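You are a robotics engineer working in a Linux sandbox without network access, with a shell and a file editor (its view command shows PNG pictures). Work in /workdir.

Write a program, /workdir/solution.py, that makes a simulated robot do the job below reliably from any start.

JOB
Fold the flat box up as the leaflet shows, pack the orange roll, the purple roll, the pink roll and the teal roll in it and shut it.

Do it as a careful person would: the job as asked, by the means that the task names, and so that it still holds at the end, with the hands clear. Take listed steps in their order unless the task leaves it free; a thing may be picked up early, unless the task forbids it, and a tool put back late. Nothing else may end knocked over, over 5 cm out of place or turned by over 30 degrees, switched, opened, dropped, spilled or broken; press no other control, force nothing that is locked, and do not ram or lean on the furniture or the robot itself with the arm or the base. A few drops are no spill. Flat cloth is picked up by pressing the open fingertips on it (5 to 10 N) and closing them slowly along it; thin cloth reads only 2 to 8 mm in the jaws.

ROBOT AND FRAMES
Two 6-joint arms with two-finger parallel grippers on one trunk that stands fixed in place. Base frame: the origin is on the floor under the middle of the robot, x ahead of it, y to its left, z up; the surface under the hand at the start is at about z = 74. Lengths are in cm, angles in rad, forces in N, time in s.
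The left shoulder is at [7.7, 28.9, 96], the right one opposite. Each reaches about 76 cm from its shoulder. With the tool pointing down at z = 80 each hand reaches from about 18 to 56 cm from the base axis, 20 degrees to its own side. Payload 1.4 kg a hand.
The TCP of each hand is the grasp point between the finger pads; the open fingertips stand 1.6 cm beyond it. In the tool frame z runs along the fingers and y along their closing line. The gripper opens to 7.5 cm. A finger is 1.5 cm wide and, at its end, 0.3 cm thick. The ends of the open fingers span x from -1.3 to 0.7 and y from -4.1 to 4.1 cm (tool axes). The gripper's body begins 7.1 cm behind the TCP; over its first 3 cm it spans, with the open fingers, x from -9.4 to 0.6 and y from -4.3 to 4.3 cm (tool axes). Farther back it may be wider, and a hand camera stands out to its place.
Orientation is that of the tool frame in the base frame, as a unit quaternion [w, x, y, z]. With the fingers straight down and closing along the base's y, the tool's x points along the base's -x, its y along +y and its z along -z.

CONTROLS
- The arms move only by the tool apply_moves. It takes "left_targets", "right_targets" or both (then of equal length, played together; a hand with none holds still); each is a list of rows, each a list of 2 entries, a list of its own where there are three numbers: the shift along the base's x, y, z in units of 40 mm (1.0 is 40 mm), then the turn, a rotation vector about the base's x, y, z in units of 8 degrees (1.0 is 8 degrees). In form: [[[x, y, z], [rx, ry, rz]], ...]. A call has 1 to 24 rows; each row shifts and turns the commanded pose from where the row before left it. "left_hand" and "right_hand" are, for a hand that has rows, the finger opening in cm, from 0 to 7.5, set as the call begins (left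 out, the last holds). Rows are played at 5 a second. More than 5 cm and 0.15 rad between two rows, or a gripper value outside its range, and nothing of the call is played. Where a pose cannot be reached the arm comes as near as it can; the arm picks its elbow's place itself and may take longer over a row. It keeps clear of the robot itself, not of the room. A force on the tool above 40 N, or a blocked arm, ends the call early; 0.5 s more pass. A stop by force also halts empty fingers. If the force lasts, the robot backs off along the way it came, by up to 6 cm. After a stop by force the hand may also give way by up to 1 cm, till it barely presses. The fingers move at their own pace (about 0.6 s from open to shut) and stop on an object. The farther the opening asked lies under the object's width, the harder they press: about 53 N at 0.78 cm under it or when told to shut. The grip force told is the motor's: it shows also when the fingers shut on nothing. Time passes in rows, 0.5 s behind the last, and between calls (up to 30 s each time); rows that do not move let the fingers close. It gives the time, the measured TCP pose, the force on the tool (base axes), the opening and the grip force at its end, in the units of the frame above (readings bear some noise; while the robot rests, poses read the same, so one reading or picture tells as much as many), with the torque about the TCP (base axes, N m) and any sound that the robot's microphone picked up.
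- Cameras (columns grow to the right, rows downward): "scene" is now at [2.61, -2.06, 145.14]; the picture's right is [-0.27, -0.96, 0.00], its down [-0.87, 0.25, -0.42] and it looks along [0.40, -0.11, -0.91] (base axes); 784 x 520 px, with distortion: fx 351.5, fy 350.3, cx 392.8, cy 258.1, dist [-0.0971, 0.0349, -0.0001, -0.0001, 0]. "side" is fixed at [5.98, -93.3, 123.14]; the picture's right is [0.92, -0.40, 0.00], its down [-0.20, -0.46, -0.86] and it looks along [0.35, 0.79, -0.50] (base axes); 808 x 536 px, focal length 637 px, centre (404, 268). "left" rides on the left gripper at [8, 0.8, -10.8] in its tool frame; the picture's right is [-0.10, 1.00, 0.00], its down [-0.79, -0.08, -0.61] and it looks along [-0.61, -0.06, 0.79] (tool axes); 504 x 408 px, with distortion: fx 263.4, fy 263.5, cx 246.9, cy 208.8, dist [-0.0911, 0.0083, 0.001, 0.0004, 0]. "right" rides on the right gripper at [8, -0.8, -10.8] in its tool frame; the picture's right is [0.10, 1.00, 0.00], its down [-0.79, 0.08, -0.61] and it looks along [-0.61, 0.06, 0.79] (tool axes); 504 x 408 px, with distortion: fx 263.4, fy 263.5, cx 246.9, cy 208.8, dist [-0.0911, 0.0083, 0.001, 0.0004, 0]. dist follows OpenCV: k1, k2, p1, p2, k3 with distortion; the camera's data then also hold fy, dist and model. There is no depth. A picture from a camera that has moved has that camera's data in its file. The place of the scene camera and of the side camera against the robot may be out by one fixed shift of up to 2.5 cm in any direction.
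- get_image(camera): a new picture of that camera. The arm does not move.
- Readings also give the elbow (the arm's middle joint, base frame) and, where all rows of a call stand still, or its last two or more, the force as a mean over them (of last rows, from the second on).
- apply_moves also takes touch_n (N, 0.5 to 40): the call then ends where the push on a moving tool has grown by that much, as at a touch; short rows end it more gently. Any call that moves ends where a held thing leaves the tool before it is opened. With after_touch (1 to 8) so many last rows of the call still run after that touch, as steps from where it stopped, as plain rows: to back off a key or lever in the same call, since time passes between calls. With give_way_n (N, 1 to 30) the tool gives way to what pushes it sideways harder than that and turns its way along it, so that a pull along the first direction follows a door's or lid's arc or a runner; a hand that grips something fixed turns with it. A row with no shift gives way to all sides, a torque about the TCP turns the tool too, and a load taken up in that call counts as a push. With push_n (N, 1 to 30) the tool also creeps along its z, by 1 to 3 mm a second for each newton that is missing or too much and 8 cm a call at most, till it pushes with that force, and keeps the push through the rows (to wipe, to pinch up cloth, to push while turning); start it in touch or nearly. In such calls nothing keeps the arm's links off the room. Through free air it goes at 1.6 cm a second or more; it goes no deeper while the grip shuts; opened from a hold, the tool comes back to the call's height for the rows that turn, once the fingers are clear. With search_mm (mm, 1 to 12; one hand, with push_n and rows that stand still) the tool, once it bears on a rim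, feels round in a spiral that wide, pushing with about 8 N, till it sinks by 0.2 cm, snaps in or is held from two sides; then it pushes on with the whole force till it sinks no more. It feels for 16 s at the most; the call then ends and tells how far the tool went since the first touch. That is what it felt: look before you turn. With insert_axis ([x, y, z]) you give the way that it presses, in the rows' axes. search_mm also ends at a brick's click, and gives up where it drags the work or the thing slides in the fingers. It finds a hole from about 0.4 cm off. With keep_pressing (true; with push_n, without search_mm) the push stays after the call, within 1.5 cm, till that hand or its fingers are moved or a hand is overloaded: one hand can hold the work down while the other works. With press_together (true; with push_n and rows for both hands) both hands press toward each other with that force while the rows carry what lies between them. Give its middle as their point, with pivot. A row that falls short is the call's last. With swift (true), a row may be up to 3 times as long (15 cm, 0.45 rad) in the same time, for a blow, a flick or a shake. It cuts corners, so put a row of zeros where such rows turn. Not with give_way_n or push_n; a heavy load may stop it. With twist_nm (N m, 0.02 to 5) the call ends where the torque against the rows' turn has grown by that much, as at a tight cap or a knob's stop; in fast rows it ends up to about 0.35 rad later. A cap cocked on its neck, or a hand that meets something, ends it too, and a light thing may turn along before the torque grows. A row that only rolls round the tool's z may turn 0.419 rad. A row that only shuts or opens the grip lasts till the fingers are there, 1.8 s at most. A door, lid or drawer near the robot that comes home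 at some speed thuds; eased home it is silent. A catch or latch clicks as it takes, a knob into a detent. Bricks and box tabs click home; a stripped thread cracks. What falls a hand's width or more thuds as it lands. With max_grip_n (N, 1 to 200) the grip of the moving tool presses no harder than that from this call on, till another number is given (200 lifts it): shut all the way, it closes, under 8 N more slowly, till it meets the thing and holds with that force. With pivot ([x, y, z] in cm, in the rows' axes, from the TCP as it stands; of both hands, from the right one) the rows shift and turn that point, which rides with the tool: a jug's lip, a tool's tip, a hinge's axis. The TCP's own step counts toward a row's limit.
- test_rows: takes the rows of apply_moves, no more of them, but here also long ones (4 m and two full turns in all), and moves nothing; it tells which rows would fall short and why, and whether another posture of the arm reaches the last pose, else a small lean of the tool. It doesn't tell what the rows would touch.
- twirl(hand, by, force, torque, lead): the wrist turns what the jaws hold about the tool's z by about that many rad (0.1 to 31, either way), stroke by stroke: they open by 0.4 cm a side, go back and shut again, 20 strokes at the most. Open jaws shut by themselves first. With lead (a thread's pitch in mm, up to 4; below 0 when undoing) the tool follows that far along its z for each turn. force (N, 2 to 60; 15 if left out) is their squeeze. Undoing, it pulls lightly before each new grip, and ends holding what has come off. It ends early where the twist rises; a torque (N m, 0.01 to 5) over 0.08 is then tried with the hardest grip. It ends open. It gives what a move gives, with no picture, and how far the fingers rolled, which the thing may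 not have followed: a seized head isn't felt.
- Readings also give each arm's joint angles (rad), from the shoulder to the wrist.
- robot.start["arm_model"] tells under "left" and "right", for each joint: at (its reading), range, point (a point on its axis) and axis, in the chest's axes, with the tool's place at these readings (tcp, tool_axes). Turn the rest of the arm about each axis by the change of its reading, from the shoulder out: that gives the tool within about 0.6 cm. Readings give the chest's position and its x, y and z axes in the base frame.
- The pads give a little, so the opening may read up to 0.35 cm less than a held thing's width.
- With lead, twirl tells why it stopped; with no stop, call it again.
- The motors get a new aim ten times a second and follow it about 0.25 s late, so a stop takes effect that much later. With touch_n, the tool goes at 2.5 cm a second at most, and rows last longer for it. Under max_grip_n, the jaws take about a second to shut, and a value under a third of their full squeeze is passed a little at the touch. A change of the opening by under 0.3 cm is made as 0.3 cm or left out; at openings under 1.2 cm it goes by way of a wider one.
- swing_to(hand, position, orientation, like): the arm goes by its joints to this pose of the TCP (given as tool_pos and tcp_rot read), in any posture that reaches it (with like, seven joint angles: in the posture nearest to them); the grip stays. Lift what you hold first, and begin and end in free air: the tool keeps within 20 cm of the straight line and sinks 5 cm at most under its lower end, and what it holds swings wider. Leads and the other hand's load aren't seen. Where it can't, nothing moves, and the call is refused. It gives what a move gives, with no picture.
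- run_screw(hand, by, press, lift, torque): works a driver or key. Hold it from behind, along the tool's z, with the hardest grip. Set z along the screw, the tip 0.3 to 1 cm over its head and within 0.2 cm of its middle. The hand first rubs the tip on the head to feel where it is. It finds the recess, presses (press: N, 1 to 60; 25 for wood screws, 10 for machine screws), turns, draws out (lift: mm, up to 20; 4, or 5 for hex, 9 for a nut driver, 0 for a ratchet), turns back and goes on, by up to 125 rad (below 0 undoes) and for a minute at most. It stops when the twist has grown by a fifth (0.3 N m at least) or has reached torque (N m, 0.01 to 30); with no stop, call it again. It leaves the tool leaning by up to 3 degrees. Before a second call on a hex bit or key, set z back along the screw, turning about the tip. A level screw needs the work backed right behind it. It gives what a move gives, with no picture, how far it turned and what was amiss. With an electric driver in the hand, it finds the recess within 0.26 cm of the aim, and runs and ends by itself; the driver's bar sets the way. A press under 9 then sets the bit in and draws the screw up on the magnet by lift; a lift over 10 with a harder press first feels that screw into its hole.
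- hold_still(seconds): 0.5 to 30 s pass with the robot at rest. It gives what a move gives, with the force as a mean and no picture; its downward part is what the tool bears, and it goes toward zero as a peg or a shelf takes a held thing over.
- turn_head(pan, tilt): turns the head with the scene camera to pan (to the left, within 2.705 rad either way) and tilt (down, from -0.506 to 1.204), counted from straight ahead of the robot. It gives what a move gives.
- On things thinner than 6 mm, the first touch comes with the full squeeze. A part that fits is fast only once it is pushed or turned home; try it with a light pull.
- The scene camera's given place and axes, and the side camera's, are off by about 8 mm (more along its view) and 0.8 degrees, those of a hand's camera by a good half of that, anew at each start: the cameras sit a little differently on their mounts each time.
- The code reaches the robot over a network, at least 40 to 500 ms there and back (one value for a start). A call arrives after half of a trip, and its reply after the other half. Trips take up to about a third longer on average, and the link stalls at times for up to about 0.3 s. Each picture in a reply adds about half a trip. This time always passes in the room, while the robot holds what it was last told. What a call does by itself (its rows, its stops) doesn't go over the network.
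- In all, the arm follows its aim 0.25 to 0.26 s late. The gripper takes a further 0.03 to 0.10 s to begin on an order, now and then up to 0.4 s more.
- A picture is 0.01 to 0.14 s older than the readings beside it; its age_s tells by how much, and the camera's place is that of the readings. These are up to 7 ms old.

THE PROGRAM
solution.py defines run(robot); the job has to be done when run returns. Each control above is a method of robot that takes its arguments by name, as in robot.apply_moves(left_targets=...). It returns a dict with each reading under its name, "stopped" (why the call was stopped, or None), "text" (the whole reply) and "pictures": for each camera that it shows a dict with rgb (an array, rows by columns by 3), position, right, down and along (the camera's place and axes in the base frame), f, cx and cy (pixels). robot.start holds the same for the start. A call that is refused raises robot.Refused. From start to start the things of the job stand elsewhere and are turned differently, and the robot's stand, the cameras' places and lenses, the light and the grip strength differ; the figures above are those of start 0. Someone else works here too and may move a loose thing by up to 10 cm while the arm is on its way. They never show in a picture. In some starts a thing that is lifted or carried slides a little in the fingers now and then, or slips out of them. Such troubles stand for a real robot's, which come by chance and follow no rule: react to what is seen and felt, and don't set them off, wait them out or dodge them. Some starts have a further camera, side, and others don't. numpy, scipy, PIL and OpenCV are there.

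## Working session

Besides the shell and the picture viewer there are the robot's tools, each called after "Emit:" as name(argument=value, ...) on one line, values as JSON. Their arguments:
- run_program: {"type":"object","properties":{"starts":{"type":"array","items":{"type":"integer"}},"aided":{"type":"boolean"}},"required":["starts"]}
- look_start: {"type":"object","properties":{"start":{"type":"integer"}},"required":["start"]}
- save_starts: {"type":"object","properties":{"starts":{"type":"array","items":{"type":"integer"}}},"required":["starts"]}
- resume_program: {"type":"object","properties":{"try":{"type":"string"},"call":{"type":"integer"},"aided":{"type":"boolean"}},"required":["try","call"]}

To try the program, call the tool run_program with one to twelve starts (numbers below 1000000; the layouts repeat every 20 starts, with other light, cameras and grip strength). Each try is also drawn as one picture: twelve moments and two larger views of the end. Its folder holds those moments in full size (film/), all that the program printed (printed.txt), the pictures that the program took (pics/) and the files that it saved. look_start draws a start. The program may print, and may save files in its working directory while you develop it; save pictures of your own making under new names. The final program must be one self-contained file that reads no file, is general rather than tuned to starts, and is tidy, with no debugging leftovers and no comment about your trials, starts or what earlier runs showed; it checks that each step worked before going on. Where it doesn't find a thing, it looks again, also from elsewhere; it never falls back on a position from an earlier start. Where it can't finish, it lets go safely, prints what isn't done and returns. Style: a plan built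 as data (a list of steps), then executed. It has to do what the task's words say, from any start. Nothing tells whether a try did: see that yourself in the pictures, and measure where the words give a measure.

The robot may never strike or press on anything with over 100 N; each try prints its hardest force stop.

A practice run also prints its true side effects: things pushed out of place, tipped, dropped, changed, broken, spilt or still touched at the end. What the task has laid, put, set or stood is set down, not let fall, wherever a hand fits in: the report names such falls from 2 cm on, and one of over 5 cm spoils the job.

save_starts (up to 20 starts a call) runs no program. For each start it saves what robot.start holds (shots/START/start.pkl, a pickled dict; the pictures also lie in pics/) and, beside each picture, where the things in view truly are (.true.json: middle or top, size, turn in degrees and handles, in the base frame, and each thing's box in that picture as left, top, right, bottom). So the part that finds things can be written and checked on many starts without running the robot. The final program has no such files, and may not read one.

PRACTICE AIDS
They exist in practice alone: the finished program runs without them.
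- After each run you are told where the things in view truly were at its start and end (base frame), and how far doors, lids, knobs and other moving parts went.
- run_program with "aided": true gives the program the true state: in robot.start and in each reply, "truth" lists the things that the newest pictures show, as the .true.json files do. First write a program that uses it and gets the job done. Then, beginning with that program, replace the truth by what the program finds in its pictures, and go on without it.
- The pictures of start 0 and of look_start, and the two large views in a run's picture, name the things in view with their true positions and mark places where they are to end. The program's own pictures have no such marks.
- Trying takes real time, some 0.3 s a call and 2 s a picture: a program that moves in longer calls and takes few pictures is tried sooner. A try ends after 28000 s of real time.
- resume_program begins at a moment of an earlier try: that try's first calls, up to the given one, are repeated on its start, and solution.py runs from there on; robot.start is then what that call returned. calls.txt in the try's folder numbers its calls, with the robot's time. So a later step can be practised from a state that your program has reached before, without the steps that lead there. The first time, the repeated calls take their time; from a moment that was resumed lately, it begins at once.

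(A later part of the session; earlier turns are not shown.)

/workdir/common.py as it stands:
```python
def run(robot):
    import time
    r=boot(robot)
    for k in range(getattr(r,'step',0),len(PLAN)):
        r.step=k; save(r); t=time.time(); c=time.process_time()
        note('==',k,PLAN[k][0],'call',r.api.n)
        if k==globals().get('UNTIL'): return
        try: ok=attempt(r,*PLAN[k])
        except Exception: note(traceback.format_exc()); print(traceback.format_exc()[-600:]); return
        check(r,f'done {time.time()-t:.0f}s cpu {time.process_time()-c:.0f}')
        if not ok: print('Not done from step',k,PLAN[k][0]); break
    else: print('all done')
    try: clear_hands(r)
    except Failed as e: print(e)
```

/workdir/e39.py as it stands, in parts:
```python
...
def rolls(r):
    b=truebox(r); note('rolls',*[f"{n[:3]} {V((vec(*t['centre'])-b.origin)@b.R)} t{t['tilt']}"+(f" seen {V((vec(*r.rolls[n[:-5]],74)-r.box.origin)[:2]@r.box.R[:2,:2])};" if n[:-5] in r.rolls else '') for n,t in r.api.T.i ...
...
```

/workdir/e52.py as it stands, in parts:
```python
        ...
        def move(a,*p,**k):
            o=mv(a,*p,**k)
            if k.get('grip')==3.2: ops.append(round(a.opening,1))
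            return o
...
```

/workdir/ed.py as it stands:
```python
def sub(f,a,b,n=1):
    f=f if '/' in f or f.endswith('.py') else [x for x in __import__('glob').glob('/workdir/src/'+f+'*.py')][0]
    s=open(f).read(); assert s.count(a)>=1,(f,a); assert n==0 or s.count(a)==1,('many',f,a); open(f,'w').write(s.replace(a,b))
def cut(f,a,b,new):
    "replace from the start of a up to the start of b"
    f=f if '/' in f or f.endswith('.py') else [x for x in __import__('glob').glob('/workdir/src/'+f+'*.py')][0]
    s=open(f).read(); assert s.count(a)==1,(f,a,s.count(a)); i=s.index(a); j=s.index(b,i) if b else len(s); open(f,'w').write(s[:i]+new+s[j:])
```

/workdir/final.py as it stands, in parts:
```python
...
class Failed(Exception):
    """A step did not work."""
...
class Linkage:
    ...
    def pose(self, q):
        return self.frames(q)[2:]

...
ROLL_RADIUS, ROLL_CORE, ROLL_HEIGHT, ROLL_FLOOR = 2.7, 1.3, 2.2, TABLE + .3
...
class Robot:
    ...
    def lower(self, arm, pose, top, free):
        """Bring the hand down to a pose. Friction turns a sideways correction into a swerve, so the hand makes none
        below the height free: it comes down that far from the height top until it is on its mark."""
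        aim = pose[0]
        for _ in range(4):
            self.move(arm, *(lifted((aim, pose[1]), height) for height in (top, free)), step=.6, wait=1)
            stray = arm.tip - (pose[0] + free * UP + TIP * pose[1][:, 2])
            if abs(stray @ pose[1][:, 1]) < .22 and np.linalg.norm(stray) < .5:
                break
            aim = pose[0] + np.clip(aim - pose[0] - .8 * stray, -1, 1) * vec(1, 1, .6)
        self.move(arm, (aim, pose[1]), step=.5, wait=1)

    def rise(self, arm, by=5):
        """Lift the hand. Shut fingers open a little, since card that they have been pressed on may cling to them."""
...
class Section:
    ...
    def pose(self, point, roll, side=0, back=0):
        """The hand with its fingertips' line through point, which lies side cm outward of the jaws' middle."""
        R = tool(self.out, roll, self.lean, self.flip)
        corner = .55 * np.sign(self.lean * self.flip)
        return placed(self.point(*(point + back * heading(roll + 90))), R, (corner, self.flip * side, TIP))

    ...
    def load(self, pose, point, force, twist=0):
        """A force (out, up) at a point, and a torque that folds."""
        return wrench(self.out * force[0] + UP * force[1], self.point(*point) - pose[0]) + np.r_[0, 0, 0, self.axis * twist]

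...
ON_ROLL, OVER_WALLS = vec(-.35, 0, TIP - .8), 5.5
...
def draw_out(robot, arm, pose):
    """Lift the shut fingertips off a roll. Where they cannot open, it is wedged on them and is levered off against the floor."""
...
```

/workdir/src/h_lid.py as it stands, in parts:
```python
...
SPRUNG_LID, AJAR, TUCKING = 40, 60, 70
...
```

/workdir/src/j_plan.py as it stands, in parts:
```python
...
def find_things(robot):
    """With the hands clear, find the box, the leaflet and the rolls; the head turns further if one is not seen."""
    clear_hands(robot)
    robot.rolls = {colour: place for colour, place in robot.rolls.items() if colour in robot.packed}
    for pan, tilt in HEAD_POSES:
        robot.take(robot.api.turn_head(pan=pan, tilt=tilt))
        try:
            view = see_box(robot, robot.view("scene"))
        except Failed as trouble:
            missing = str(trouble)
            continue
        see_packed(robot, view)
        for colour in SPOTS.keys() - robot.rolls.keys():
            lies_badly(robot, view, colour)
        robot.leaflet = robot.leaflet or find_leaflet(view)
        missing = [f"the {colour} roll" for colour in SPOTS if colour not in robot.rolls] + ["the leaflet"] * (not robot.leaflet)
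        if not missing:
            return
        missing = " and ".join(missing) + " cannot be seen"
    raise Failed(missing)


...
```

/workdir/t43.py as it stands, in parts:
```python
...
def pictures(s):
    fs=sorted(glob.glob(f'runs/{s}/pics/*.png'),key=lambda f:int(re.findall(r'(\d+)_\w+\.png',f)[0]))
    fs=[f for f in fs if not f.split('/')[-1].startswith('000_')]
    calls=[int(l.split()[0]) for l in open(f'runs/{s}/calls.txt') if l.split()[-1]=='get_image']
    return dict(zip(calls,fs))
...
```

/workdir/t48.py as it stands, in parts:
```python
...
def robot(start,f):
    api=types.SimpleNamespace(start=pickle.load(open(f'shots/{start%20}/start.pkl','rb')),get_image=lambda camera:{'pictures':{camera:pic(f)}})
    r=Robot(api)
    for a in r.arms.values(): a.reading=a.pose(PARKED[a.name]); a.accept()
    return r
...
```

View /workdir/runs/123_start155/film.png

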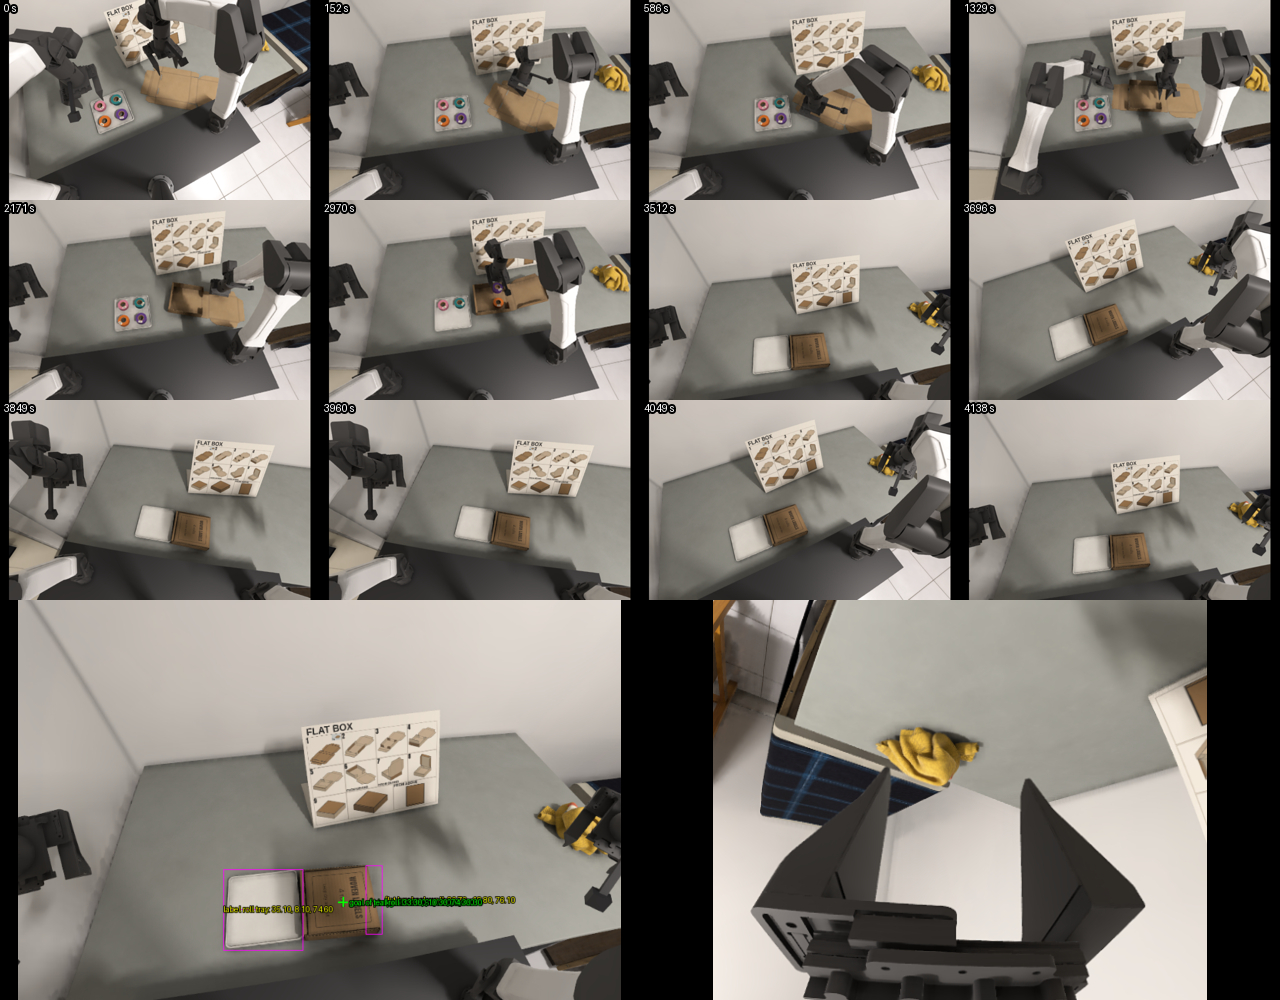

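```bash
cd /workdir && ls runs/123_start155 runs/123_start155/film; ls runs/123_start140/pics | tail -22 | tr '\n' ' '; tail -60 runs/123_start140/calls.txt | cut -c1-150 | head -5; cat src/g_pack.py
```

```text
runs/123_start155:
calls.txt
film
film.png
pics
printed.txt
solution.py

runs/123_start155/film:
00_0s.png
01_152s.png
02_586s.png
03_1329s.png
04_2171s.png
05_2970s.png
06_3512s.png
07_3696s.png
08_3849s.png
09_3960s.png
10_4049s.png
11_4138s.png
819_right.json 819_right.png 842_right.json 842_right.png 864_right.json 864_right.png 886_right.json 886_right.png 888_right.json 888_right.png 919_right.json 919_right.png 921_right.json 921_right.png 949_right.json 949_right.png 953_right.json 953_right.png 976_right.json 976_right.png 980_right.json 980_right.png 1193 2209.9 s turn_head
1194 2209.9 s get_image
1195 2241.2 s turn_head
1196 2241.3 s get_image
1197 2272.8 s turn_head


# ---------------------------------------------------------------- packing the rolls

SPOTS = {"orange": (-3.3, -3.3), "purple": (3.3, -3.3), "pink": (-3.3, 3.3), "teal": (3.3, 3.3)}
ON_ROLL, OVER_WALLS = vec(-.35, 0, TIP - .8), 5.5

# Points on a finger's lower part: x, distance beyond the pad, z (tool axes).
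FINGER_POINTS = np.array([(x, y, z) for z, edge, thick in ((1.7, -.7, .28), (1, -1.4, .38), (0, -2.1, .55), (-1, -2.8, .75),
                                                            (-2, -3.5, 1.15), (-3.5, -4.5, 1.75), (-5, -5.8, 2.35))
                          for x in np.linspace(edge, .55, 5) for y in (0, thick)])


def on_roll(middle, heading, lean):
    return placed(vec(*middle[:2], ROLL_FLOOR + 1.45), tool(turn(UP, heading) @ X, 0, lean), ON_ROLL)


def grasp_ratings(robot, arm, colour, middle, lean, opening):
    """For each heading of the jaws, how well the hand takes a roll at this place."""
    poses = [on_roll(middle, heading, lean) for heading in range(0, 360, 15)]
    q = np.array([joints_of(arm, [lifted(pose, by) for pose in poses]) for by in (0, OVER_WALLS)])
    finger = FINGER_POINTS + Y * opening / 2
    points = np.array([p + np.vstack([finger, finger * [1, -1, 1]]) @ R.T for p, R in poses])
    gaps = [robot.box.distances(points)[..., 1:].min(-1)]
    gaps += [cylinder_distance(points, place, ROLL_RADIUS, ROLL_FLOOR + ROLL_HEIGHT) for name, place in robot.rolls.items() if name != colour]
    room = robot.clearance(arm, q, opening, touching=NAMES + ["rolls"], other=False).min(0)
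    return np.min([arm.margin(q).min(0) * 10 - .5, room, 2 * np.min(gaps, (0, 2)) - .3, np.full(len(poses), 1.8)], 0)


def plan_carry(robot, colour):
    """The arm, the lean and the two headings that take a roll to its place in the box."""
    options = []
    for arm in robot.arms.values():
        for lean in range(-35, 36, 7):
            takes = grasp_ratings(robot, arm, colour, robot.rolls[colour], lean, WIDE)
            puts = grasp_ratings(robot, arm, colour, robot.box.at((*SPOTS[colour], 0)), lean, 6.4)
            room = min(takes.max(), puts.max())
            headings = [15 * ratings.argmax() for ratings in (takes, puts)]
            options.append((min(room * 2, room + 2 - abs(lean) / 35 + .3 * (arm.name == "left")), (arm, lean, *headings)))
    return max(options, key=lambda option: option[0])


def see_rolls(robot, view):
    """Note where the rolls are that show in a picture, and name them."""
    found = {colour: find_roll(view, colour) for colour in SPOTS}
    found = {colour: place for colour, place in found.items() if place is not None}
    robot.rolls.update(found)
    return found


def see_packed(robot, view):
    """Note which of the rolls in a picture lie at their places, clear of where the lid's wings and flap come down."""
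    for colour, place in see_rolls(robot, view).items():
        place, leeway = robot.box.local(place), .5 * (colour in robot.packed)
        robot.packed.discard(colour)
        if np.abs(place).max() < 4.3 + leeway and np.linalg.norm(place - SPOTS[colour]) < 1.8 + leeway:
            robot.packed.add(colour)


def in_box(box, place):
    return np.abs(box.local(place)).max() < 7.5


def lies_badly(robot, view, colour):
    """Whether a picture shows a roll standing, leaning or lying on others; its place is then noted."""
    middle, axis = roll_pose(view, colour) or (None, UP)
    if middle is None or axis[2] > .99 and middle[2] < ROLL_FLOOR + ROLL_HEIGHT:
        return False
    robot.rolls[colour] = middle[:2]
    robot.packed.discard(colour)
    return True


def inspect(robot, arm, colour):
    robot.move(arm, wait=1)
    view = robot.look(arm.name)
    see_packed(robot, view)
    lies_badly(robot, view, colour)


def holds_roll(arm):
    return abs(arm.opening + .2 - 2 * ROLL_RADIUS) < .7


def set_down(robot, arm, pose):
    robot.lower(arm, lifted(pose, -.4), OVER_WALLS + .9, 4.7)
    robot.move(arm, wait=1)
    robot.move(arm, grip=6.4, wait=4)
    robot.carrying = None
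    robot.rise(arm, OVER_WALLS)


def plan_nudge(robot, colour):
    """The arm, and its pose over a roll, from which the fingertips get to the roll and can draw it to any side."""
    top = vec(*robot.rolls[colour], ROLL_FLOOR + ROLL_HEIGHT / 2)
    goal = robot.box.at((*SPOTS[colour], ROLL_HEIGHT / 2)) if in_box(robot.box, top) else top

    def rate(option):
        arm, lean, pose = option
        low = merit(robot, arm, [placed(point, pose[1]) for point in (top, goal)], 0, touching=["rolls"], other=False)
        return min(low, merit(robot, arm, [pose], touching=(), other=False) + 1, 1.5) * (1 - abs(lean + 20) / 120)

    return best_of([(arm, lean, placed(top + 6 * UP, tool(turn(UP, heading) @ X, 0, lean)))
                    for arm in robot.arms.values() for lean in (-20, -35, 0, 20) for heading in range(0, 360, 20)], rate)


def draw_out(robot, arm, pose):
    """Lift the shut fingertips off a roll. Where they cannot open, it is wedged on them and is levered off against the floor."""
    tip, R = pose[0] + TIP * pose[1][:, 2], pose[1]
    for axis in [R[:, 0], R[:, 1]] * 3:
        robot.move(arm, lifted(pose, 2.4), step=.6)
        robot.move(arm, grip=3.2, squeeze=200, wait=5)
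        if arm.opening > 2.8:
            break
        robot.move(arm, *(placed(tip - .2 * UP, turn(axis, angle) @ R) for angle in (0, 18, -18, 0)), step=.6, grip=0)
    robot.move(arm, lifted(pose, 5), step=1)
    robot.move(arm, grip=WIDE, wait=3)


def nudge(robot, colour):
    """With the shut fingertips, push a roll over or off what it leans on, or draw a flat one by its core to its place."""
    rating, (arm, _, above) = plan_nudge(robot, colour)
    note("nudge", colour, arm.name, _, rating)
    if rating <= 0:
        raise Failed(f"no hand gets at the {colour} roll")
    robot.make_way(arm, [above])
    robot.travel(arm, above, WIDE)
    view = robot.view(arm.name)
    if lies_badly(robot, view, colour):
        middle, axis = roll_pose(view, colour)
    elif colour in see_rolls(robot, view):
        middle, axis = vec(*robot.rolls[colour], ROLL_FLOOR + ROLL_HEIGHT / 2), UP
    else:
        raise Failed(f"the {colour} roll is not where it was")
    inside, downhill = in_box(robot.box, middle), unit(axis * vec(1, 1, 0))
    way = ((robot.box.at((*SPOTS[colour], 0)) if inside else vec(*np.mean(robot.tray, 0), 0)) - middle) * vec(1, 1, 0)
    if axis[2] < .1:
        downhill *= np.sign(downhill @ way)
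        start, way = middle - 2.6 * downhill + .6 * UP, 4.2 * downhill
    elif middle[2] > ROLL_FLOOR + .6 * ROLL_HEIGHT:
        downhill = unit(downhill + unit(way) * (inside or not downhill.any()))
        start, way = vec(*(middle - 4.4 * downhill)[:2], ROLL_FLOOR + ROLL_HEIGHT + .7), 5 * downhill
    else:
        start, way = middle + .2 * UP, way if inside else 3 * unit(way)
    if inside:
        start[:2] = robot.box.at((*np.clip(robot.box.local(start), -6.2, 6.2), 0))[:2]
    trace("way", middle, axis, way)
    robot.move(arm, grip=0, wait=3)
    top = middle[2] + 5.4 - start[2]
    robot.lower(arm, placed(start, above[1]), top, top - 1.6)
    p, R = arm.pose(arm.goal)
    robot.move(arm, (p + way + .7 * unit(way), R), (p + way, R), step=.4, wait=1)
    draw_out(robot, arm, (p + way, R))
    inspect(robot, arm, colour)


def carry(robot, colour, fussy):
    """Take a roll across its rim and set it down at its place in the box; it is left alone if the rolls have been moved."""
    def room():
        return grasp_ratings(robot, arm, colour, robot.rolls[colour], lean, WIDE)[taking // 15]

    arm, lean, taking, putting = planned(robot, plan_carry, colour)
    note("pack", colour, arm.name, lean, taking, putting)
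    expected, spot = robot.rolls[colour], vec(*SPOTS[colour], 0)
    robot.make_way(arm, [lifted(on_roll(*where, lean), 3) for where in ((expected, taking), (robot.box.at(spot), putting))])
    robot.travel(arm, lifted(on_roll(expected, taking, lean), OVER_WALLS), WIDE)
    hoped = room()
    view = robot.view(arm.name)
    if lies_badly(robot, view, colour):
        return nudge(robot, colour)
    if colour not in see_rolls(robot, view):
        raise Failed(f"the {colour} roll is not where it was")
    trace("room", hoped, room(), robot.rolls[colour] - expected)
    if np.linalg.norm(robot.rolls[colour] - expected) > (2 if fussy else 3.2) or room() < min(1.2 if fussy else .5, hoped - .4):
        return
    grasp = on_roll(robot.rolls[colour], taking, lean)
    robot.lower(arm, grasp, 4.6, 2.7)
    robot.move(arm, grip=0, squeeze=20, wait=6)
    if not holds_roll(arm):
        raise Failed(f"the fingers missed the {colour} roll")
    robot.carrying = arm, grasp
    del robot.rolls[colour]
    robot.rise(arm, OVER_WALLS)
    robot.travel(arm, lifted(on_roll(robot.box.at(spot), putting, lean), OVER_WALLS))
    if not holds_roll(arm):
        raise Failed(f"the {colour} roll slipped")
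    view = robot.view(arm.name)
    p, R = arm.now
    held = p + R @ ON_ROLL
    seen = find_roll(view, colour, held[2] - 1.45)
    askew = np.zeros(2) if seen is None else R[:2, 0] * np.clip((seen - held[:2]) @ R[:2, 0], -1.2, 1.2)
    trace("askew", askew, seen is None)
    robot.look(arm.name, view=view)
    set_down(robot, arm, on_roll(robot.box.at(spot)[:2] - askew, putting, lean))
    inspect(robot, arm, colour)
```

```bash
cd /workdir && export OMP_NUM_THREADS=1 && cat > t56.py <<'EOF'
import glob,json,cv2,numpy as np,re
ends={141:(39.7,-12),143:(41.5,-11),145:(40.4,-13.3),146:(38.2,-11.3),148:(39.7,-16.1),150:(38.2,-10.8),153:(37.2,-15.4),155:(33.3,-10.1),156:(40.3,-11.6),157:(37.4,-16.7),158:(39,-11.7)}
tiles=[]
def crop(f,xy,label):
    j=json.load(open(f[:-3]+'json')); im=cv2.imread(f); d=np.array([*xy,76])-j['position']; z=d@j['along']
    u,v=int(j['cx']+j['f']*(d@j['right'])/z),int(j['cy']+j['f']*(d@j['down'])/z)
    im=cv2.copyMakeBorder(im,80,80,80,80,0); t=cv2.resize(im[v+15:v+145,u+15:u+145],(330,330),interpolation=cv2.INTER_CUBIC)
    cv2.putText(t,label,(4,18),0,.6,(0,255,255),2); return t
for s,xy in ends.items():
    P=sorted(glob.glob(f'runs/123_start{s}/pics/*scene.png'),key=lambda f:int(re.search(r'(\d+)_scene',f).group(1)))
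    tiles.append(crop(P[-1 if s!=155 else -4],xy,str(s)))
    if s==155: tiles.append(crop(P[-2],xy,'155 b'))
cv2.imwrite('v/ends.png',np.vstack([np.hstack(tiles[i:i+4]) for i in (0,4,8)]))
EOF
python3 t56.py; ls runs/123_start155/pics | grep png | sort -n | tail -42 | tr '\n' ' '
```

```text
1561_right.png 1567_right.png 1576_right.png 1579_right.png 1581_right.png 1587_right.png 1594_right.png 1596_right.png 1602_right.png 1609_right.png 1615_right.png 1638_left.png 1657_left.png 1680_left.png 1707_left.png 1714_scene.png 1729_left.png 1752_left.png 1760_scene.png 1762_scene.png 1764_scene.png 1766_scene.png 1770_scene.png 1772_scene.png 1774_scene.png 1776_scene.png 1780_scene.png 1782_scene.png 1784_scene.png 1786_scene.png 1790_scene.png 1792_scene.png 1794_scene.png 1796_scene.png 1800_scene.png 1802_scene.png 1804_scene.png 1806_scene.png 1810_scene.png 1812_scene.png 1814_scene.png 1816_scene.png 
```

View /workdir/v/ends.png

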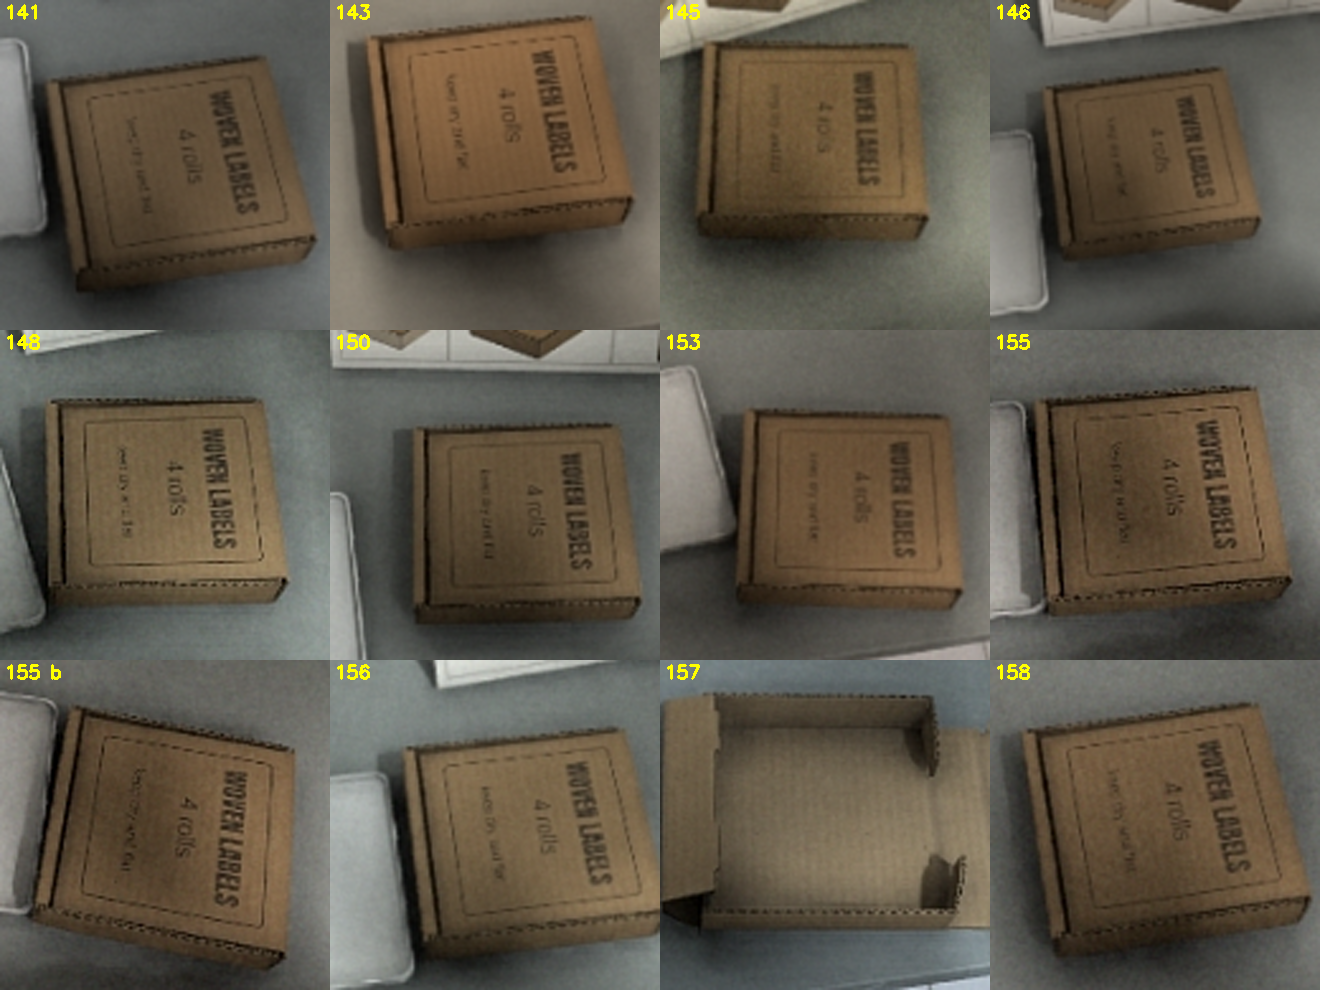

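```bash
cd /workdir && export OMP_NUM_THREADS=1 && ls runs/123_start140/pics | grep png | sort -n | awk -F_ '$1>980 && $1<1200' | tr '\n' ' '; echo; sed -n '1085,1175p' runs/123_start140/calls.txt | awk '{printf "%s:%s:%s ", $1,$2,substr($4,1,5)}'; echo; cat pm.py
```

```text
1000_right.png 1023_right.png 1045_right.png 1070_right.png 1090_right.png 1092_right.png 1115_right.png 1117_right.png 1146_right.png 1148_right.png 1172_right.png 
1085:2010.9:apply 1086:2011.9:apply 1087:2012.9:apply 1088:2013.8:apply 1089:2015.0:apply 1090:2016.0:apply 1091:2016.9:apply 1092:2017.9:apply 1093:2019.8:apply 1094:2021.2:apply 1095:2022.5:apply 1096:2028.9:apply 1097:2029.7:apply 1098:2030.5:apply 1099:2031.9:apply 1100:2032.9:apply 1101:2033.8:apply 1102:2034.6:apply 1103:2035.8:apply 1104:2037.0:apply 1105:2038.6:apply 1106:2041.2:apply 1107:2041.2:get_i 1108:2044.2:apply 1109:2045.2:apply 1110:2046.2:apply 1111:2047.3:apply 1112:2048.3:apply 1113:2049.3:apply 1114:2050.3:apply 1115:2051.2:apply 1116:2052.2:apply 1117:2053.6:apply 1118:2055.0:apply 1119:2056.4:apply 1120:2062.8:apply 1121:2063.6:apply 1122:2064.6:apply 1123:2065.3:apply 1124:2066.6:apply 1125:2068.0:apply 1126:2068.7:apply 1127:2070.1:apply 1128:2071.3:apply 1129:2072.4:apply 1130:2074.0:apply 1131:2081.1:apply 1132:2083.5:apply 1133:2086.1:apply 1134:2087.0:apply 1135:2088.0:apply 1136:2089.0:apply 1137:2090.0:apply 1138:2091.1:apply 1139:2091.9:apply 1140:2092.9:apply 1141:2094.2:apply 1142:2095.1:apply 1143:2096.1:apply 1144:2099.9:apply 1145:2099.9:get_i 1146:2102.9:apply 1147:2104.5:apply 1148:2105.5:apply 1149:2106.4:apply 1150:2107.4:apply 1151:2109.0:apply 1152:2110.4:apply 1153:2111.7:apply 1154:2113.1:apply 1155:2114.5:apply 1156:2116.3:apply 1157:2117.8:apply 1158:2119.2:apply 1159:2120.6:apply 1160:2121.9:apply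 1161:2124.7:apply 1162:2127.3:apply 1163:2128.9:apply 1164:2132.6:apply 1165:2134.1:apply 1166:2135.5:apply 1167:2137.1:apply 1168:2138.7:apply 1169:2138.7:get_i 1170:2147.4:apply 1171:2149.8:apply 1172:2155.3:apply 1173:2156.7:apply 1174:2156.8:get_i 1175:2159.1:apply 
# pm.py RUN from to [cols]: montage of the program's pictures between two calls
from t43 import *
from PIL import Image,ImageDraw
P=pictures(sys.argv[1]); ks=[k for k in P if int(sys.argv[2])<=k<=int(sys.argv[3])]; c=int(sys.argv[4]) if len(sys.argv)>4 else 4
w,h=420,340
W=Image.new('RGB',(w*c,h*((len(ks)+c-1)//c)))
for i,k in enumerate(ks):
    m=Image.open(P[k]).convert('RGB').resize((w,h)); ImageDraw.Draw(m).text((4,4),str(k),fill=(255,255,0)); W.paste(m,(w*(i%c),h*(i//c)))
W.save('v/m.png')
```

```bash
cd /workdir && export OMP_NUM_THREADS=1 && sed -n '1176,1192p' runs/123_start140/calls.txt | awk '{printf "%s:%s:%s ", $1,$2,substr($4,1,5)}'; python3 pm.py 123_start140 1080 1196 4
```

```text
1176:2161.0:apply 1177:2164.4:apply 1178:2167.4:apply 1179:2172.4:apply 1180:2172.5:get_i 1181:2176.8:apply 1182:2179.2:apply 1183:2180.3:apply 1184:2183.0:apply 1185:2184.0:apply 1186:2190.8:apply 1187:2192.7:apply 1188:2195.7:apply 1189:2195.7:get_i 1190:2205.1:apply 1191:2207.5:apply 1192:2208.8:apply 
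```

View /workdir/v/m.png

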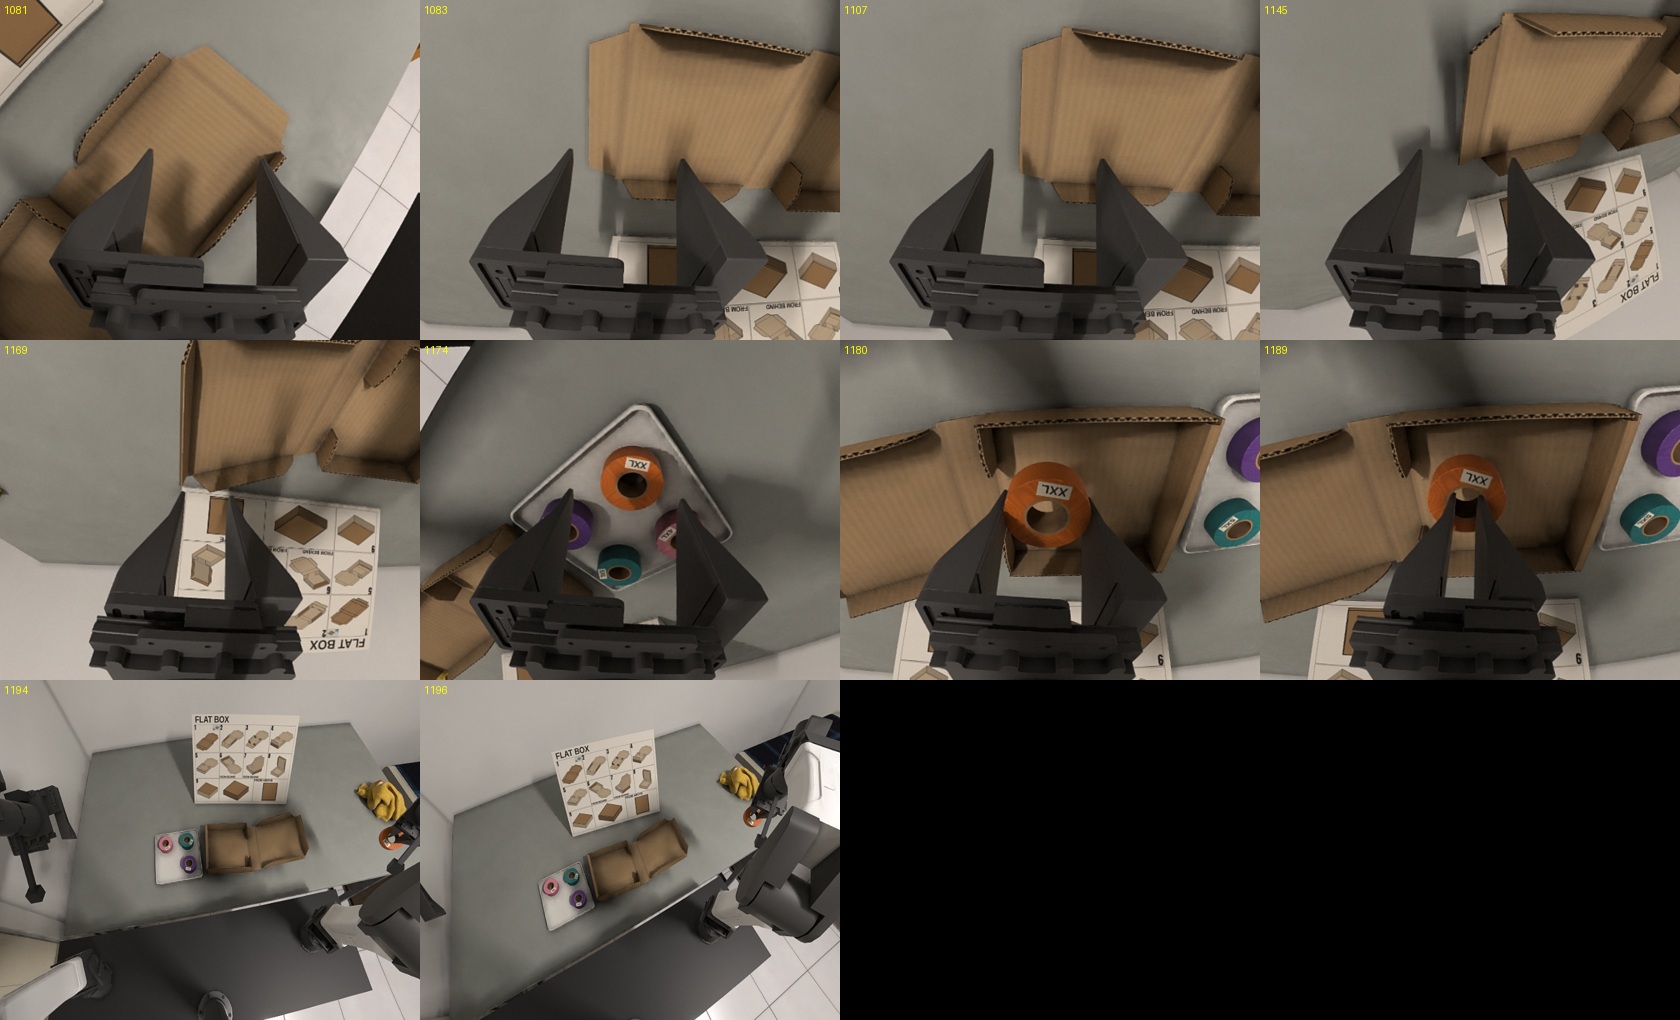

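```bash
cd /workdir && ls -l --time-style=+%d_%H:%M e4[0-9].py e5*.py t4[0-9].py t5*.py gen53.py old/*.py 2>/dev/null | awk '{print $6,$7}' | sort | tail -42 | tr '\n' ';'; echo; for n in 105 107 108 111 115 117 118 119 120; do for d in runs/${n}_*/; do echo -n "$(basename $d):$(head -1 $d/calls.txt | cut -d' ' -f1-2)..$(tail -1 $d/calls.txt | cut -d' ' -f1-2) "; done; echo; done 2>/dev/null; grep -l RESUME e4*.py e5*.py | tr '\n' ' '; grep -h "^RESUME" e4[5-9].py e5*.py
```

```text
28_01:04 old/t9.py;28_01:05 old/t10.py;28_01:10 old/e15.py;28_01:15 old/e16.py;28_01:20 old/e_thumb.py;28_02:10 old/e_roll_v1.py;28_06:24 old/h_lid_080.py;28_08:51 e40.py;28_09:00 e41.py;28_10:36 e43.py;28_10:43 e44.py;28_10:56 e45.py;28_11:09 e46.py;28_11:42 e47.py;28_12:37 e48.py;28_13:04 e42.py;28_16:40 e49.py;28_19:02 t40.py;28_19:05 t41.py;28_23:12 t42.py;28_23:12 t43.py;28_23:14 e50.py;28_23:19 t44.py;28_23:21 t45.py;28_23:25 t46.py;29_01:05 t47.py;29_01:59 e51.py;29_02:11 e52.py;29_02:23 old/final_v1.py;29_04:28 t48.py;29_04:28 t49.py;29_04:31 t50.py;29_04:31 t51.py;29_04:32 gen53.py;29_04:34 e53.py;29_06:42 old/h_lid_deep.py;29_06:42 t52.py;29_06:43 t53.py;29_06:44 t54.py;29_06:44 t55.py;29_06:47 old/final_v2.py;29_08:47 t56.py;
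105_start11:1 5.7..191 334.1 105_start17:1 5.7..160 310.4 105_start4:1 5.7..158 324.7 
107_start11:1 5.7..461 875.0 107_start16:1 5.7..461 954.8 107_start17:1 5.7..403 788.7 107_start4:1 5.7..343 757.2 107_start5:1 5.9..250 601.6 107_start7:1 5.7..333 648.1 
108_start11:1 5.7..538 965.5 108_start12:1 5.6..326 578.4 108_start16:1 5.6..371 678.0 108_start4:1 6.0..460 904.0 108_start7:1 5.6..486 975.6 108_start8:1 5.7..519 1102.8 
111_start11:1 5.7..356 651.0 
115_start61:1 5.8..88 200.2 115_start72:1 5.8..108 250.4 115_start74:1 5.7..127 258.4 115_start75:1 5.7..125 246.0 
117_start0:1 5.8..467 1560.3 117_start11:1 5.7..379 1049.3 117_start14:1 5.8..247 622.5 117_start17:1 5.7..192 401.2 117_start3:1 5.8..517 1743.2 117_start6:1 5.7..342 842.8 
118_start0:1 5.8..210 630.5 118_start14:1 5.7..233 651.3 118_start3:1 5.7..281 780.6 118_start6:1 5.6..182 486.4 
119_start0:1 5.9..136 412.4 119_start11:1 5.7..160 376.6 119_start14:1 5.8..164 460.7 119_start3:1 5.8..207 563.5 
120_start0:1 5.9..148 441.7 120_start11:1 5.7..145 372.3 120_start12:1 5.7..157 357.4 120_start14:1 6.0..157 443.3 120_start6:1 5.8..146 381.7 
e40.py e41.py e42.py e43.py e44.py e45.py e46.py e47.py e48.py e49.py e51.py e52.py e53.py RESUME=""
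RESUME=""
RESUME=""
RESUME=""; UNTIL=6
RESUME="110"
RESUME=""
RESUME=""
RESUME=""
```

```bash
cd /workdir && export OMP_NUM_THREADS=1 && ls runs/123_start157/pics | grep png | sort -n | tr '\n' ' ' | cut -c1-1500; python3 -c "
from t43 import *
P=pictures('123_start157'); print([(k,P[k].split('_')[-1][0]) for k in P if k>480][:40])"; cat mock.py | head -70
```

```text
000_left.png 000_right.png 000_scene.png 000_side.png 007_scene.png 013_right.png 016_right.png 020_right.png 023_right.png 026_scene.png 031_left.png 034_left.png 037_left.png 041_scene.png 046_scene.png 053_right.png 080_right.png 088_right.png 112_right.png 139_right.png 165_right.png 194_right.png 223_right.png 225_right.png 255_right.png 258_right.png 286_right.png 292_right.png 314_right.png 320_right.png 341_right.png 364_right.png 390_right.png 411_right.png 413_right.png 440_right.png 443_right.png 469_right.png 473_right.png 496_right.png 510_right.png 539_right.png 567_left.png 593_right.png 611_right.png 634_right.png 639_right.png 664_right.png 688_right.png 713_right.png 735_right.png 758_right.png 763_right.png 774_right.png 790_left.png 842_left.png 845_left.png 916_scene.png 920_scene.png 924_right.png 944_right.png 958_left.png 1009_scene.png 1013_scene.png 1024_left.png 1079_scene.png 1083_scene.png 1087_right.png 1108_right.png 1121_left.png 1187_scene.png 1191_scene.png 1202_left.png 1249_scene.png 1252_right.png 1264_right.png 1278_left.png 1329_scene.png 1333_scene.png 1345_left.png 1400_scene.png 
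[(486, 'r'), (513, 'l'), (538, 'r'), (556, 'r'), (578, 'r'), (583, 'r'), (607, 'r'), (630, 'r'), (655, 'r'), (676, 'r'), (698, 'r'), (703, 'r'), (714, 'r'), (729, 'l'), (780, 'l'), (782, 'l'), (852, 's'), (856, 's'), (860, 'r'), (880, 'r'), (893, 'l'), (943, 's'), (947, 's'), (958, 'l'), (1012, 's'), (1016, 's'), (1020, 'r'), (1041, 'r'), (1054, 'l'), (1119, 's'), (1123, 's'), (1134, 'l'), (1180, 's'), (1183, 'r'), (1195, 'r'), (1209, 'l'), (1259, 's'), (1263, 's'), (1275, 'l'), (1329, 's')]
"""Dry run without physics or pictures. usage: mock.py start [call]"""
import sys,pickle,json,glob,os,copy,types,numpy as np,cv2
from scipy.spatial.transform import Rotation as Rt
G={'__name__':'sol'}; exec(compile(open('/workdir/solution.py').read(),'solution.py','exec'),G)
def frames():
    f=sys._getframe()
    while f: yield f; f=f.f_back
def inside(n): return next((f for f in frames() if f.f_code.co_name==n),None)
LEAF={0:(60.5,-21,-6),1:(64.5,-30.5,14),2:(60,-29.5,14),3:(67.5,-12,10),4:(59,-20,0),5:(52.5,-15,14),6:(58.5,-25.5,2),7:(55,-24.5,-2),8:(60,-30,4),9:(64,-18,8)}
class Refused(Exception): pass
class Mock:
    Refused=Refused
    def __init__(s,i):
        s.start=st=pickle.load(open(f'/workdir/shots/{i}/start.pkl','rb')); s.T=T={}
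        for f in glob.glob(f'/workdir/shots/{i}/pics/*.true.json'):
            for t in json.load(open(f))['things']: T[t['name']]=t
        st['truth']=[]; s.o={k:copy.deepcopy(v) for k,v in st.items() if k not in('pictures','truth','arm_model')}; s.o['text']=''
        s.rolls={n[:-5]:np.array(t['centre'][:2]) for n,t in T.items() if n.endswith(' roll')}
    def reply(s):
        r=G.get('CUR'); f=inside('land'); s.o['heard']='click, click' if inside('press_home') else None
        for h,a in r.arms.items():
            p,R=a.pose(a.aim); s.o[h+'_tool_pos']=list(p); s.o[h+'_tcp_rot']=list(np.roll(Rt.from_matrix(R).as_quat(),1)); s.o[h+"_force"]=[0,0,8 if f and f.f_locals.get('height',1)<.1 else 0]; s.o[h+'_torque']=[0,0,0]
        s.o['time_s']+=1; s.o['stopped']=None; return dict(s.o)
    def apply_moves(s,**k):
        for h in('left','right'):
            if h+'_hand' in k: assert h+'_targets' in k; s.o[h+'_opening']=k[h+'_hand'] or (5.2 if inside('carry') and not inside('bring') else .9 if inside('tow') or inside('roll_front') and not inside('brace') else .2)
            f=inside('fold')
            if f and h+'_targets' in k and 'opening' in f.f_locals and not inside('lift_thumb'): s.o[h+'_opening']=f.f_locals['opening']-f.f_locals['squash']; s.o[h+'_finger_force']=5
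            assert len(k.get(h+'_targets',[]))<=24 and np.isfinite(np.array(k.get(h+'_targets',[0]))).all()
        f=inside('set_down')
        if f and inside('carry'): s.rolls[inside('carry').f_locals['colour']]=(f.f_locals['pose'][0]+f.f_locals['pose'][1]@G['ON_ROLL'])[:2]
        return s.reply()
    def swing_to(s,**k): return s.reply()
    hold_still=turn_head=swing_to
i=int(sys.argv[1]); m=Mock(i); tb=m.T['flat box']; rng=np.random.default_rng(int(os.environ.get('SEED',0)))
def look(r,camera,ranges=None,slid=.6,guesses=None,view=None):
    if inside('tow') and slid==2: m.rolls.update(r.rolls)
    r.box=r.box or G['Box']((*tb['centre'][:2],(tb['yaw']+360)%360-180))
    if inside('stand_up') and ranges and inside('stand_up').f_locals['name'].endswith('side'): r.box=r.box.folded({n:min(r.box.angles[n],82) for n in ranges})
    if camera!='scene' and not inside('calibrate'): r.box=G['Box'](r.box.place+rng.normal(0,1,3)*[.1,.1,.4]*(5 if inside('slide') else 1),r.box.angles)
G['Robot'].look=look; G['Robot'].view=lambda r,c:None; G['find_box']=lambda v,k:True; G['roll_pose']=lambda *a:None; G['find_roll']=lambda v,c,*a:None if a else m.rolls[c]
TR=np.mean(list(m.rolls.values()),0); L=LEAF.get(i,(TR[0]+20,TR[1]-33,5)); G['find_leaflet']=lambda v:(np.array([*L[:2],74.]),-G['turn'](G['UP'],L[2])@G['X'])
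os.makedirs(f'/tmp/mock{i}',exist_ok=True); os.chdir(f'/tmp/mock{i}'); G['MOCK']=True; [os.remove(f) for f in glob.glob('*.txt')]
if len(sys.argv)>2:
    H=pickle.load(open(glob.glob(f'/workdir/runs/{G["RESUME"]}*/state.pkl')[0],'rb')); t=[t for t,v in H.items() if pickle.loads(v)['n']==int(sys.argv[2])][0]
    m.start['time_s']=m.o['time_s']=t
if 'boot' not in G:
    _i=G['Robot'].__init__
    def init(r,api): G['CUR']=r; _i(r,api)
    G['Robot'].__init__=init
G['run'](m)
```

```bash
cd /workdir && export OMP_NUM_THREADS=1 OPENBLAS_NUM_THREADS=1 && python3 - <<'EOF'
from ed import *
sub('c_robot','''        self.move(arm, (aim, pose[1]), step=.5, wait=1)

    def rise(''','''        if self.lost_roll(arm):
            raise Failed("the roll slipped")
        self.move(arm, (aim, pose[1]), step=.5, wait=1)

    def lost_roll(self, arm):
        return bool(self.carrying) and arm.opening < ROLL_RADIUS

    def rise(''')
sub('g_pack','''    robot.move(arm, wait=1)
    robot.move(arm, grip=6.4, wait=4)
    robot.carrying = None
    robot.rise(arm, OVER_WALLS)
''','''    robot.move(arm, wait=1)
    if robot.lost_roll(arm):        # the shut fingertips may have followed it into its core
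        draw_out(robot, arm, pose)
    else:
        robot.move(arm, grip=6.4, wait=4)
        robot.rise(arm, OVER_WALLS)
    robot.carrying = None
''')
sub('j_plan','''    robot.rolls = {colour: place for colour, place in robot.rolls.items() if colour in robot.packed}
''','''    under_lid = robot.box and robot.box.angles["lid"] > SPRUNG_LID
    robot.rolls = {colour: place for colour, place in robot.rolls.items() if under_lid or colour in robot.packed}
''')
EOF
cat mk.sh; cat e52.py | head -60; grep -n "ROLL_RADIUS.*=" src/*.py | head -2; grep -n "carrying" src/*.py
```

```text
#!/bin/bash
cd /workdir; cat src/[a-y]_*.py devbot.py common.py $1 > solution.py; python3 -m py_compile solution.py
RESUME=""
def truth(r,c):
    t=np.array(r.api.T[c+' roll']['centre']); b=truebox(r); return f'{c[:2]}({V(b.local(t))},{t[2]-74:.1f})'
def stand(r,colour):
    best=0,None
    for arm in r.arms.values():
        for a,b in ((40,-42),(-42,40),(30,-52),(-52,30),(18,-62),(-62,18)):
            g=np.minimum(grasp_ratings(r,arm,colour,r.rolls[colour],a,WIDE),grasp_ratings(r,arm,colour,r.rolls[colour],b,WIDE)+1)
            if g.max()>best[0]: best=g.max(),(arm,a,b,15*g.argmax())
    arm,a,b,h=best[1]; r.make_way(arm,[on_roll(r.rolls[colour],h,a)])
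    r.travel(arm,lifted(on_roll(r.rolls[colour],h,a),OVER_WALLS),WIDE); see_rolls(r,r.view(arm.name)); m=r.rolls[colour]
    r.lower(arm,on_roll(m,h,a),4.6,2.7); r.move(arm,grip=0,squeeze=20,wait=6); r.rise(arm,5)
    r.move(arm,lifted(on_roll(m,h,b),5),swing=4); r.move(arm,lifted(on_roll(m,h,b),1.7),step=.5,wait=2); r.move(arm,grip=WIDE,wait=4); r.rise(arm,7)
    r.view(arm.name); print('stood',truth(r,colour)); r.park(arm)
_nudge=nudge
def nudge(r,c):
    t=truth(r,c); b=truebox(r).place; tr=np.array(r.api.T.get('label roll tray',{'centre':[0,0,0]})['centre'])
    try: _nudge(r,c)
    finally: print(t,'>',truth(r,c),int(c in r.packed),'%.1f'%np.linalg.norm((truebox(r).place-b)[:2]))
def wrong(r,c,spot):
    keep=SPOTS[c]; SPOTS[c]=spot; held=dict(r.rolls); gr=grasp_ratings
    def g(robot,arm,colour,middle,lean,opening):
        t=copy.copy(robot); t.rolls={k:v for k,v in robot.rolls.items() if k not in robot.packed}; return gr(t,arm,colour,middle,lean,opening)
    globals()['grasp_ratings']=g
    try:
        for _ in range(3):
            if c in r.rolls and not in_box(r.box,r.rolls[c]): carry(r,c,False)
    except Failed as e: print(e)
    finally: SPOTS[c]=keep; globals()['grasp_ratings']=gr
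    r.packed.discard(c)
def run(robot):
    r=boot(robot)
    for k in range(4): attempt(r,*PLAN[k])
    v=int(abs(r.box.place[0])*997)%3
    def go(k):
        for again in range(2):
            try:
                if again: find_things(r)
                return PLAN[k][1](r,*PLAN[k][2:])
            except Failed as e: print(k,e)
    go(15)
    wrong(r,'purple',((.8,-3.3),(.2,-2),(.6,-4.5))[v]); go(16); go(17)
    wrong(r,'teal',((.5,4),(3.3,.7),(.5,2))[v]); go(18); go(19)
    try:
        c='pink'; rating,(arm,_,above)=plan_nudge(r,c); r.make_way(arm,[above]); r.travel(arm,above,WIDE); see_rolls(r,r.view(arm.name))
        r.move(arm,grip=0,wait=3); pose=placed(vec(*r.rolls[c],ROLL_FLOOR-.3),above[1]); r.lower(arm,pose,6.8,5.2); f=arm.felt[2]
        pose=placed(vec(*r.rolls[c],ROLL_FLOOR+.9),above[1]); mv=r.move; ops=[]
        def move(a,*p,**k):
            o=mv(a,*p,**k)
            if k.get('grip')==3.2: ops.append(round(a.opening,1))
            return o
        r.move=move; draw_out(r,arm,pose); r.move=mv; r.view(arm.name); print('wedge F%.0f'%f,ops,truth(r,c))
    except Failed as e: print(e)
    clear_hands(r); r.view('scene'); print(*(truth(r,c) for c in SPOTS))
src/b_where.py:5:ROLL_RADIUS, ROLL_CORE, ROLL_HEIGHT, ROLL_FLOOR = 2.7, 1.3, 2.2, TABLE + .3
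src/g_pack.py:25:    gaps += [cylinder_distance(points, place, ROLL_RADIUS, ROLL_FLOOR + ROLL_HEIGHT) for name, place in robot.rolls.items() if name != colour]
src/c_robot.py:147:        self.carrying = None
src/c_robot.py:267:        return bool(self.carrying) and arm.opening < ROLL_RADIUS
src/c_robot.py:371:        if self.carrying:
src/c_robot.py:372:            p, R = self.carrying[0].now
src/g_pack.py:93:    robot.carrying = None
src/g_pack.py:184:    robot.carrying = arm, grasp
src/j_plan.py:22:    arm, grasp = robot.carrying or (None, None)
src/j_plan.py:26:    robot.carrying = None
```

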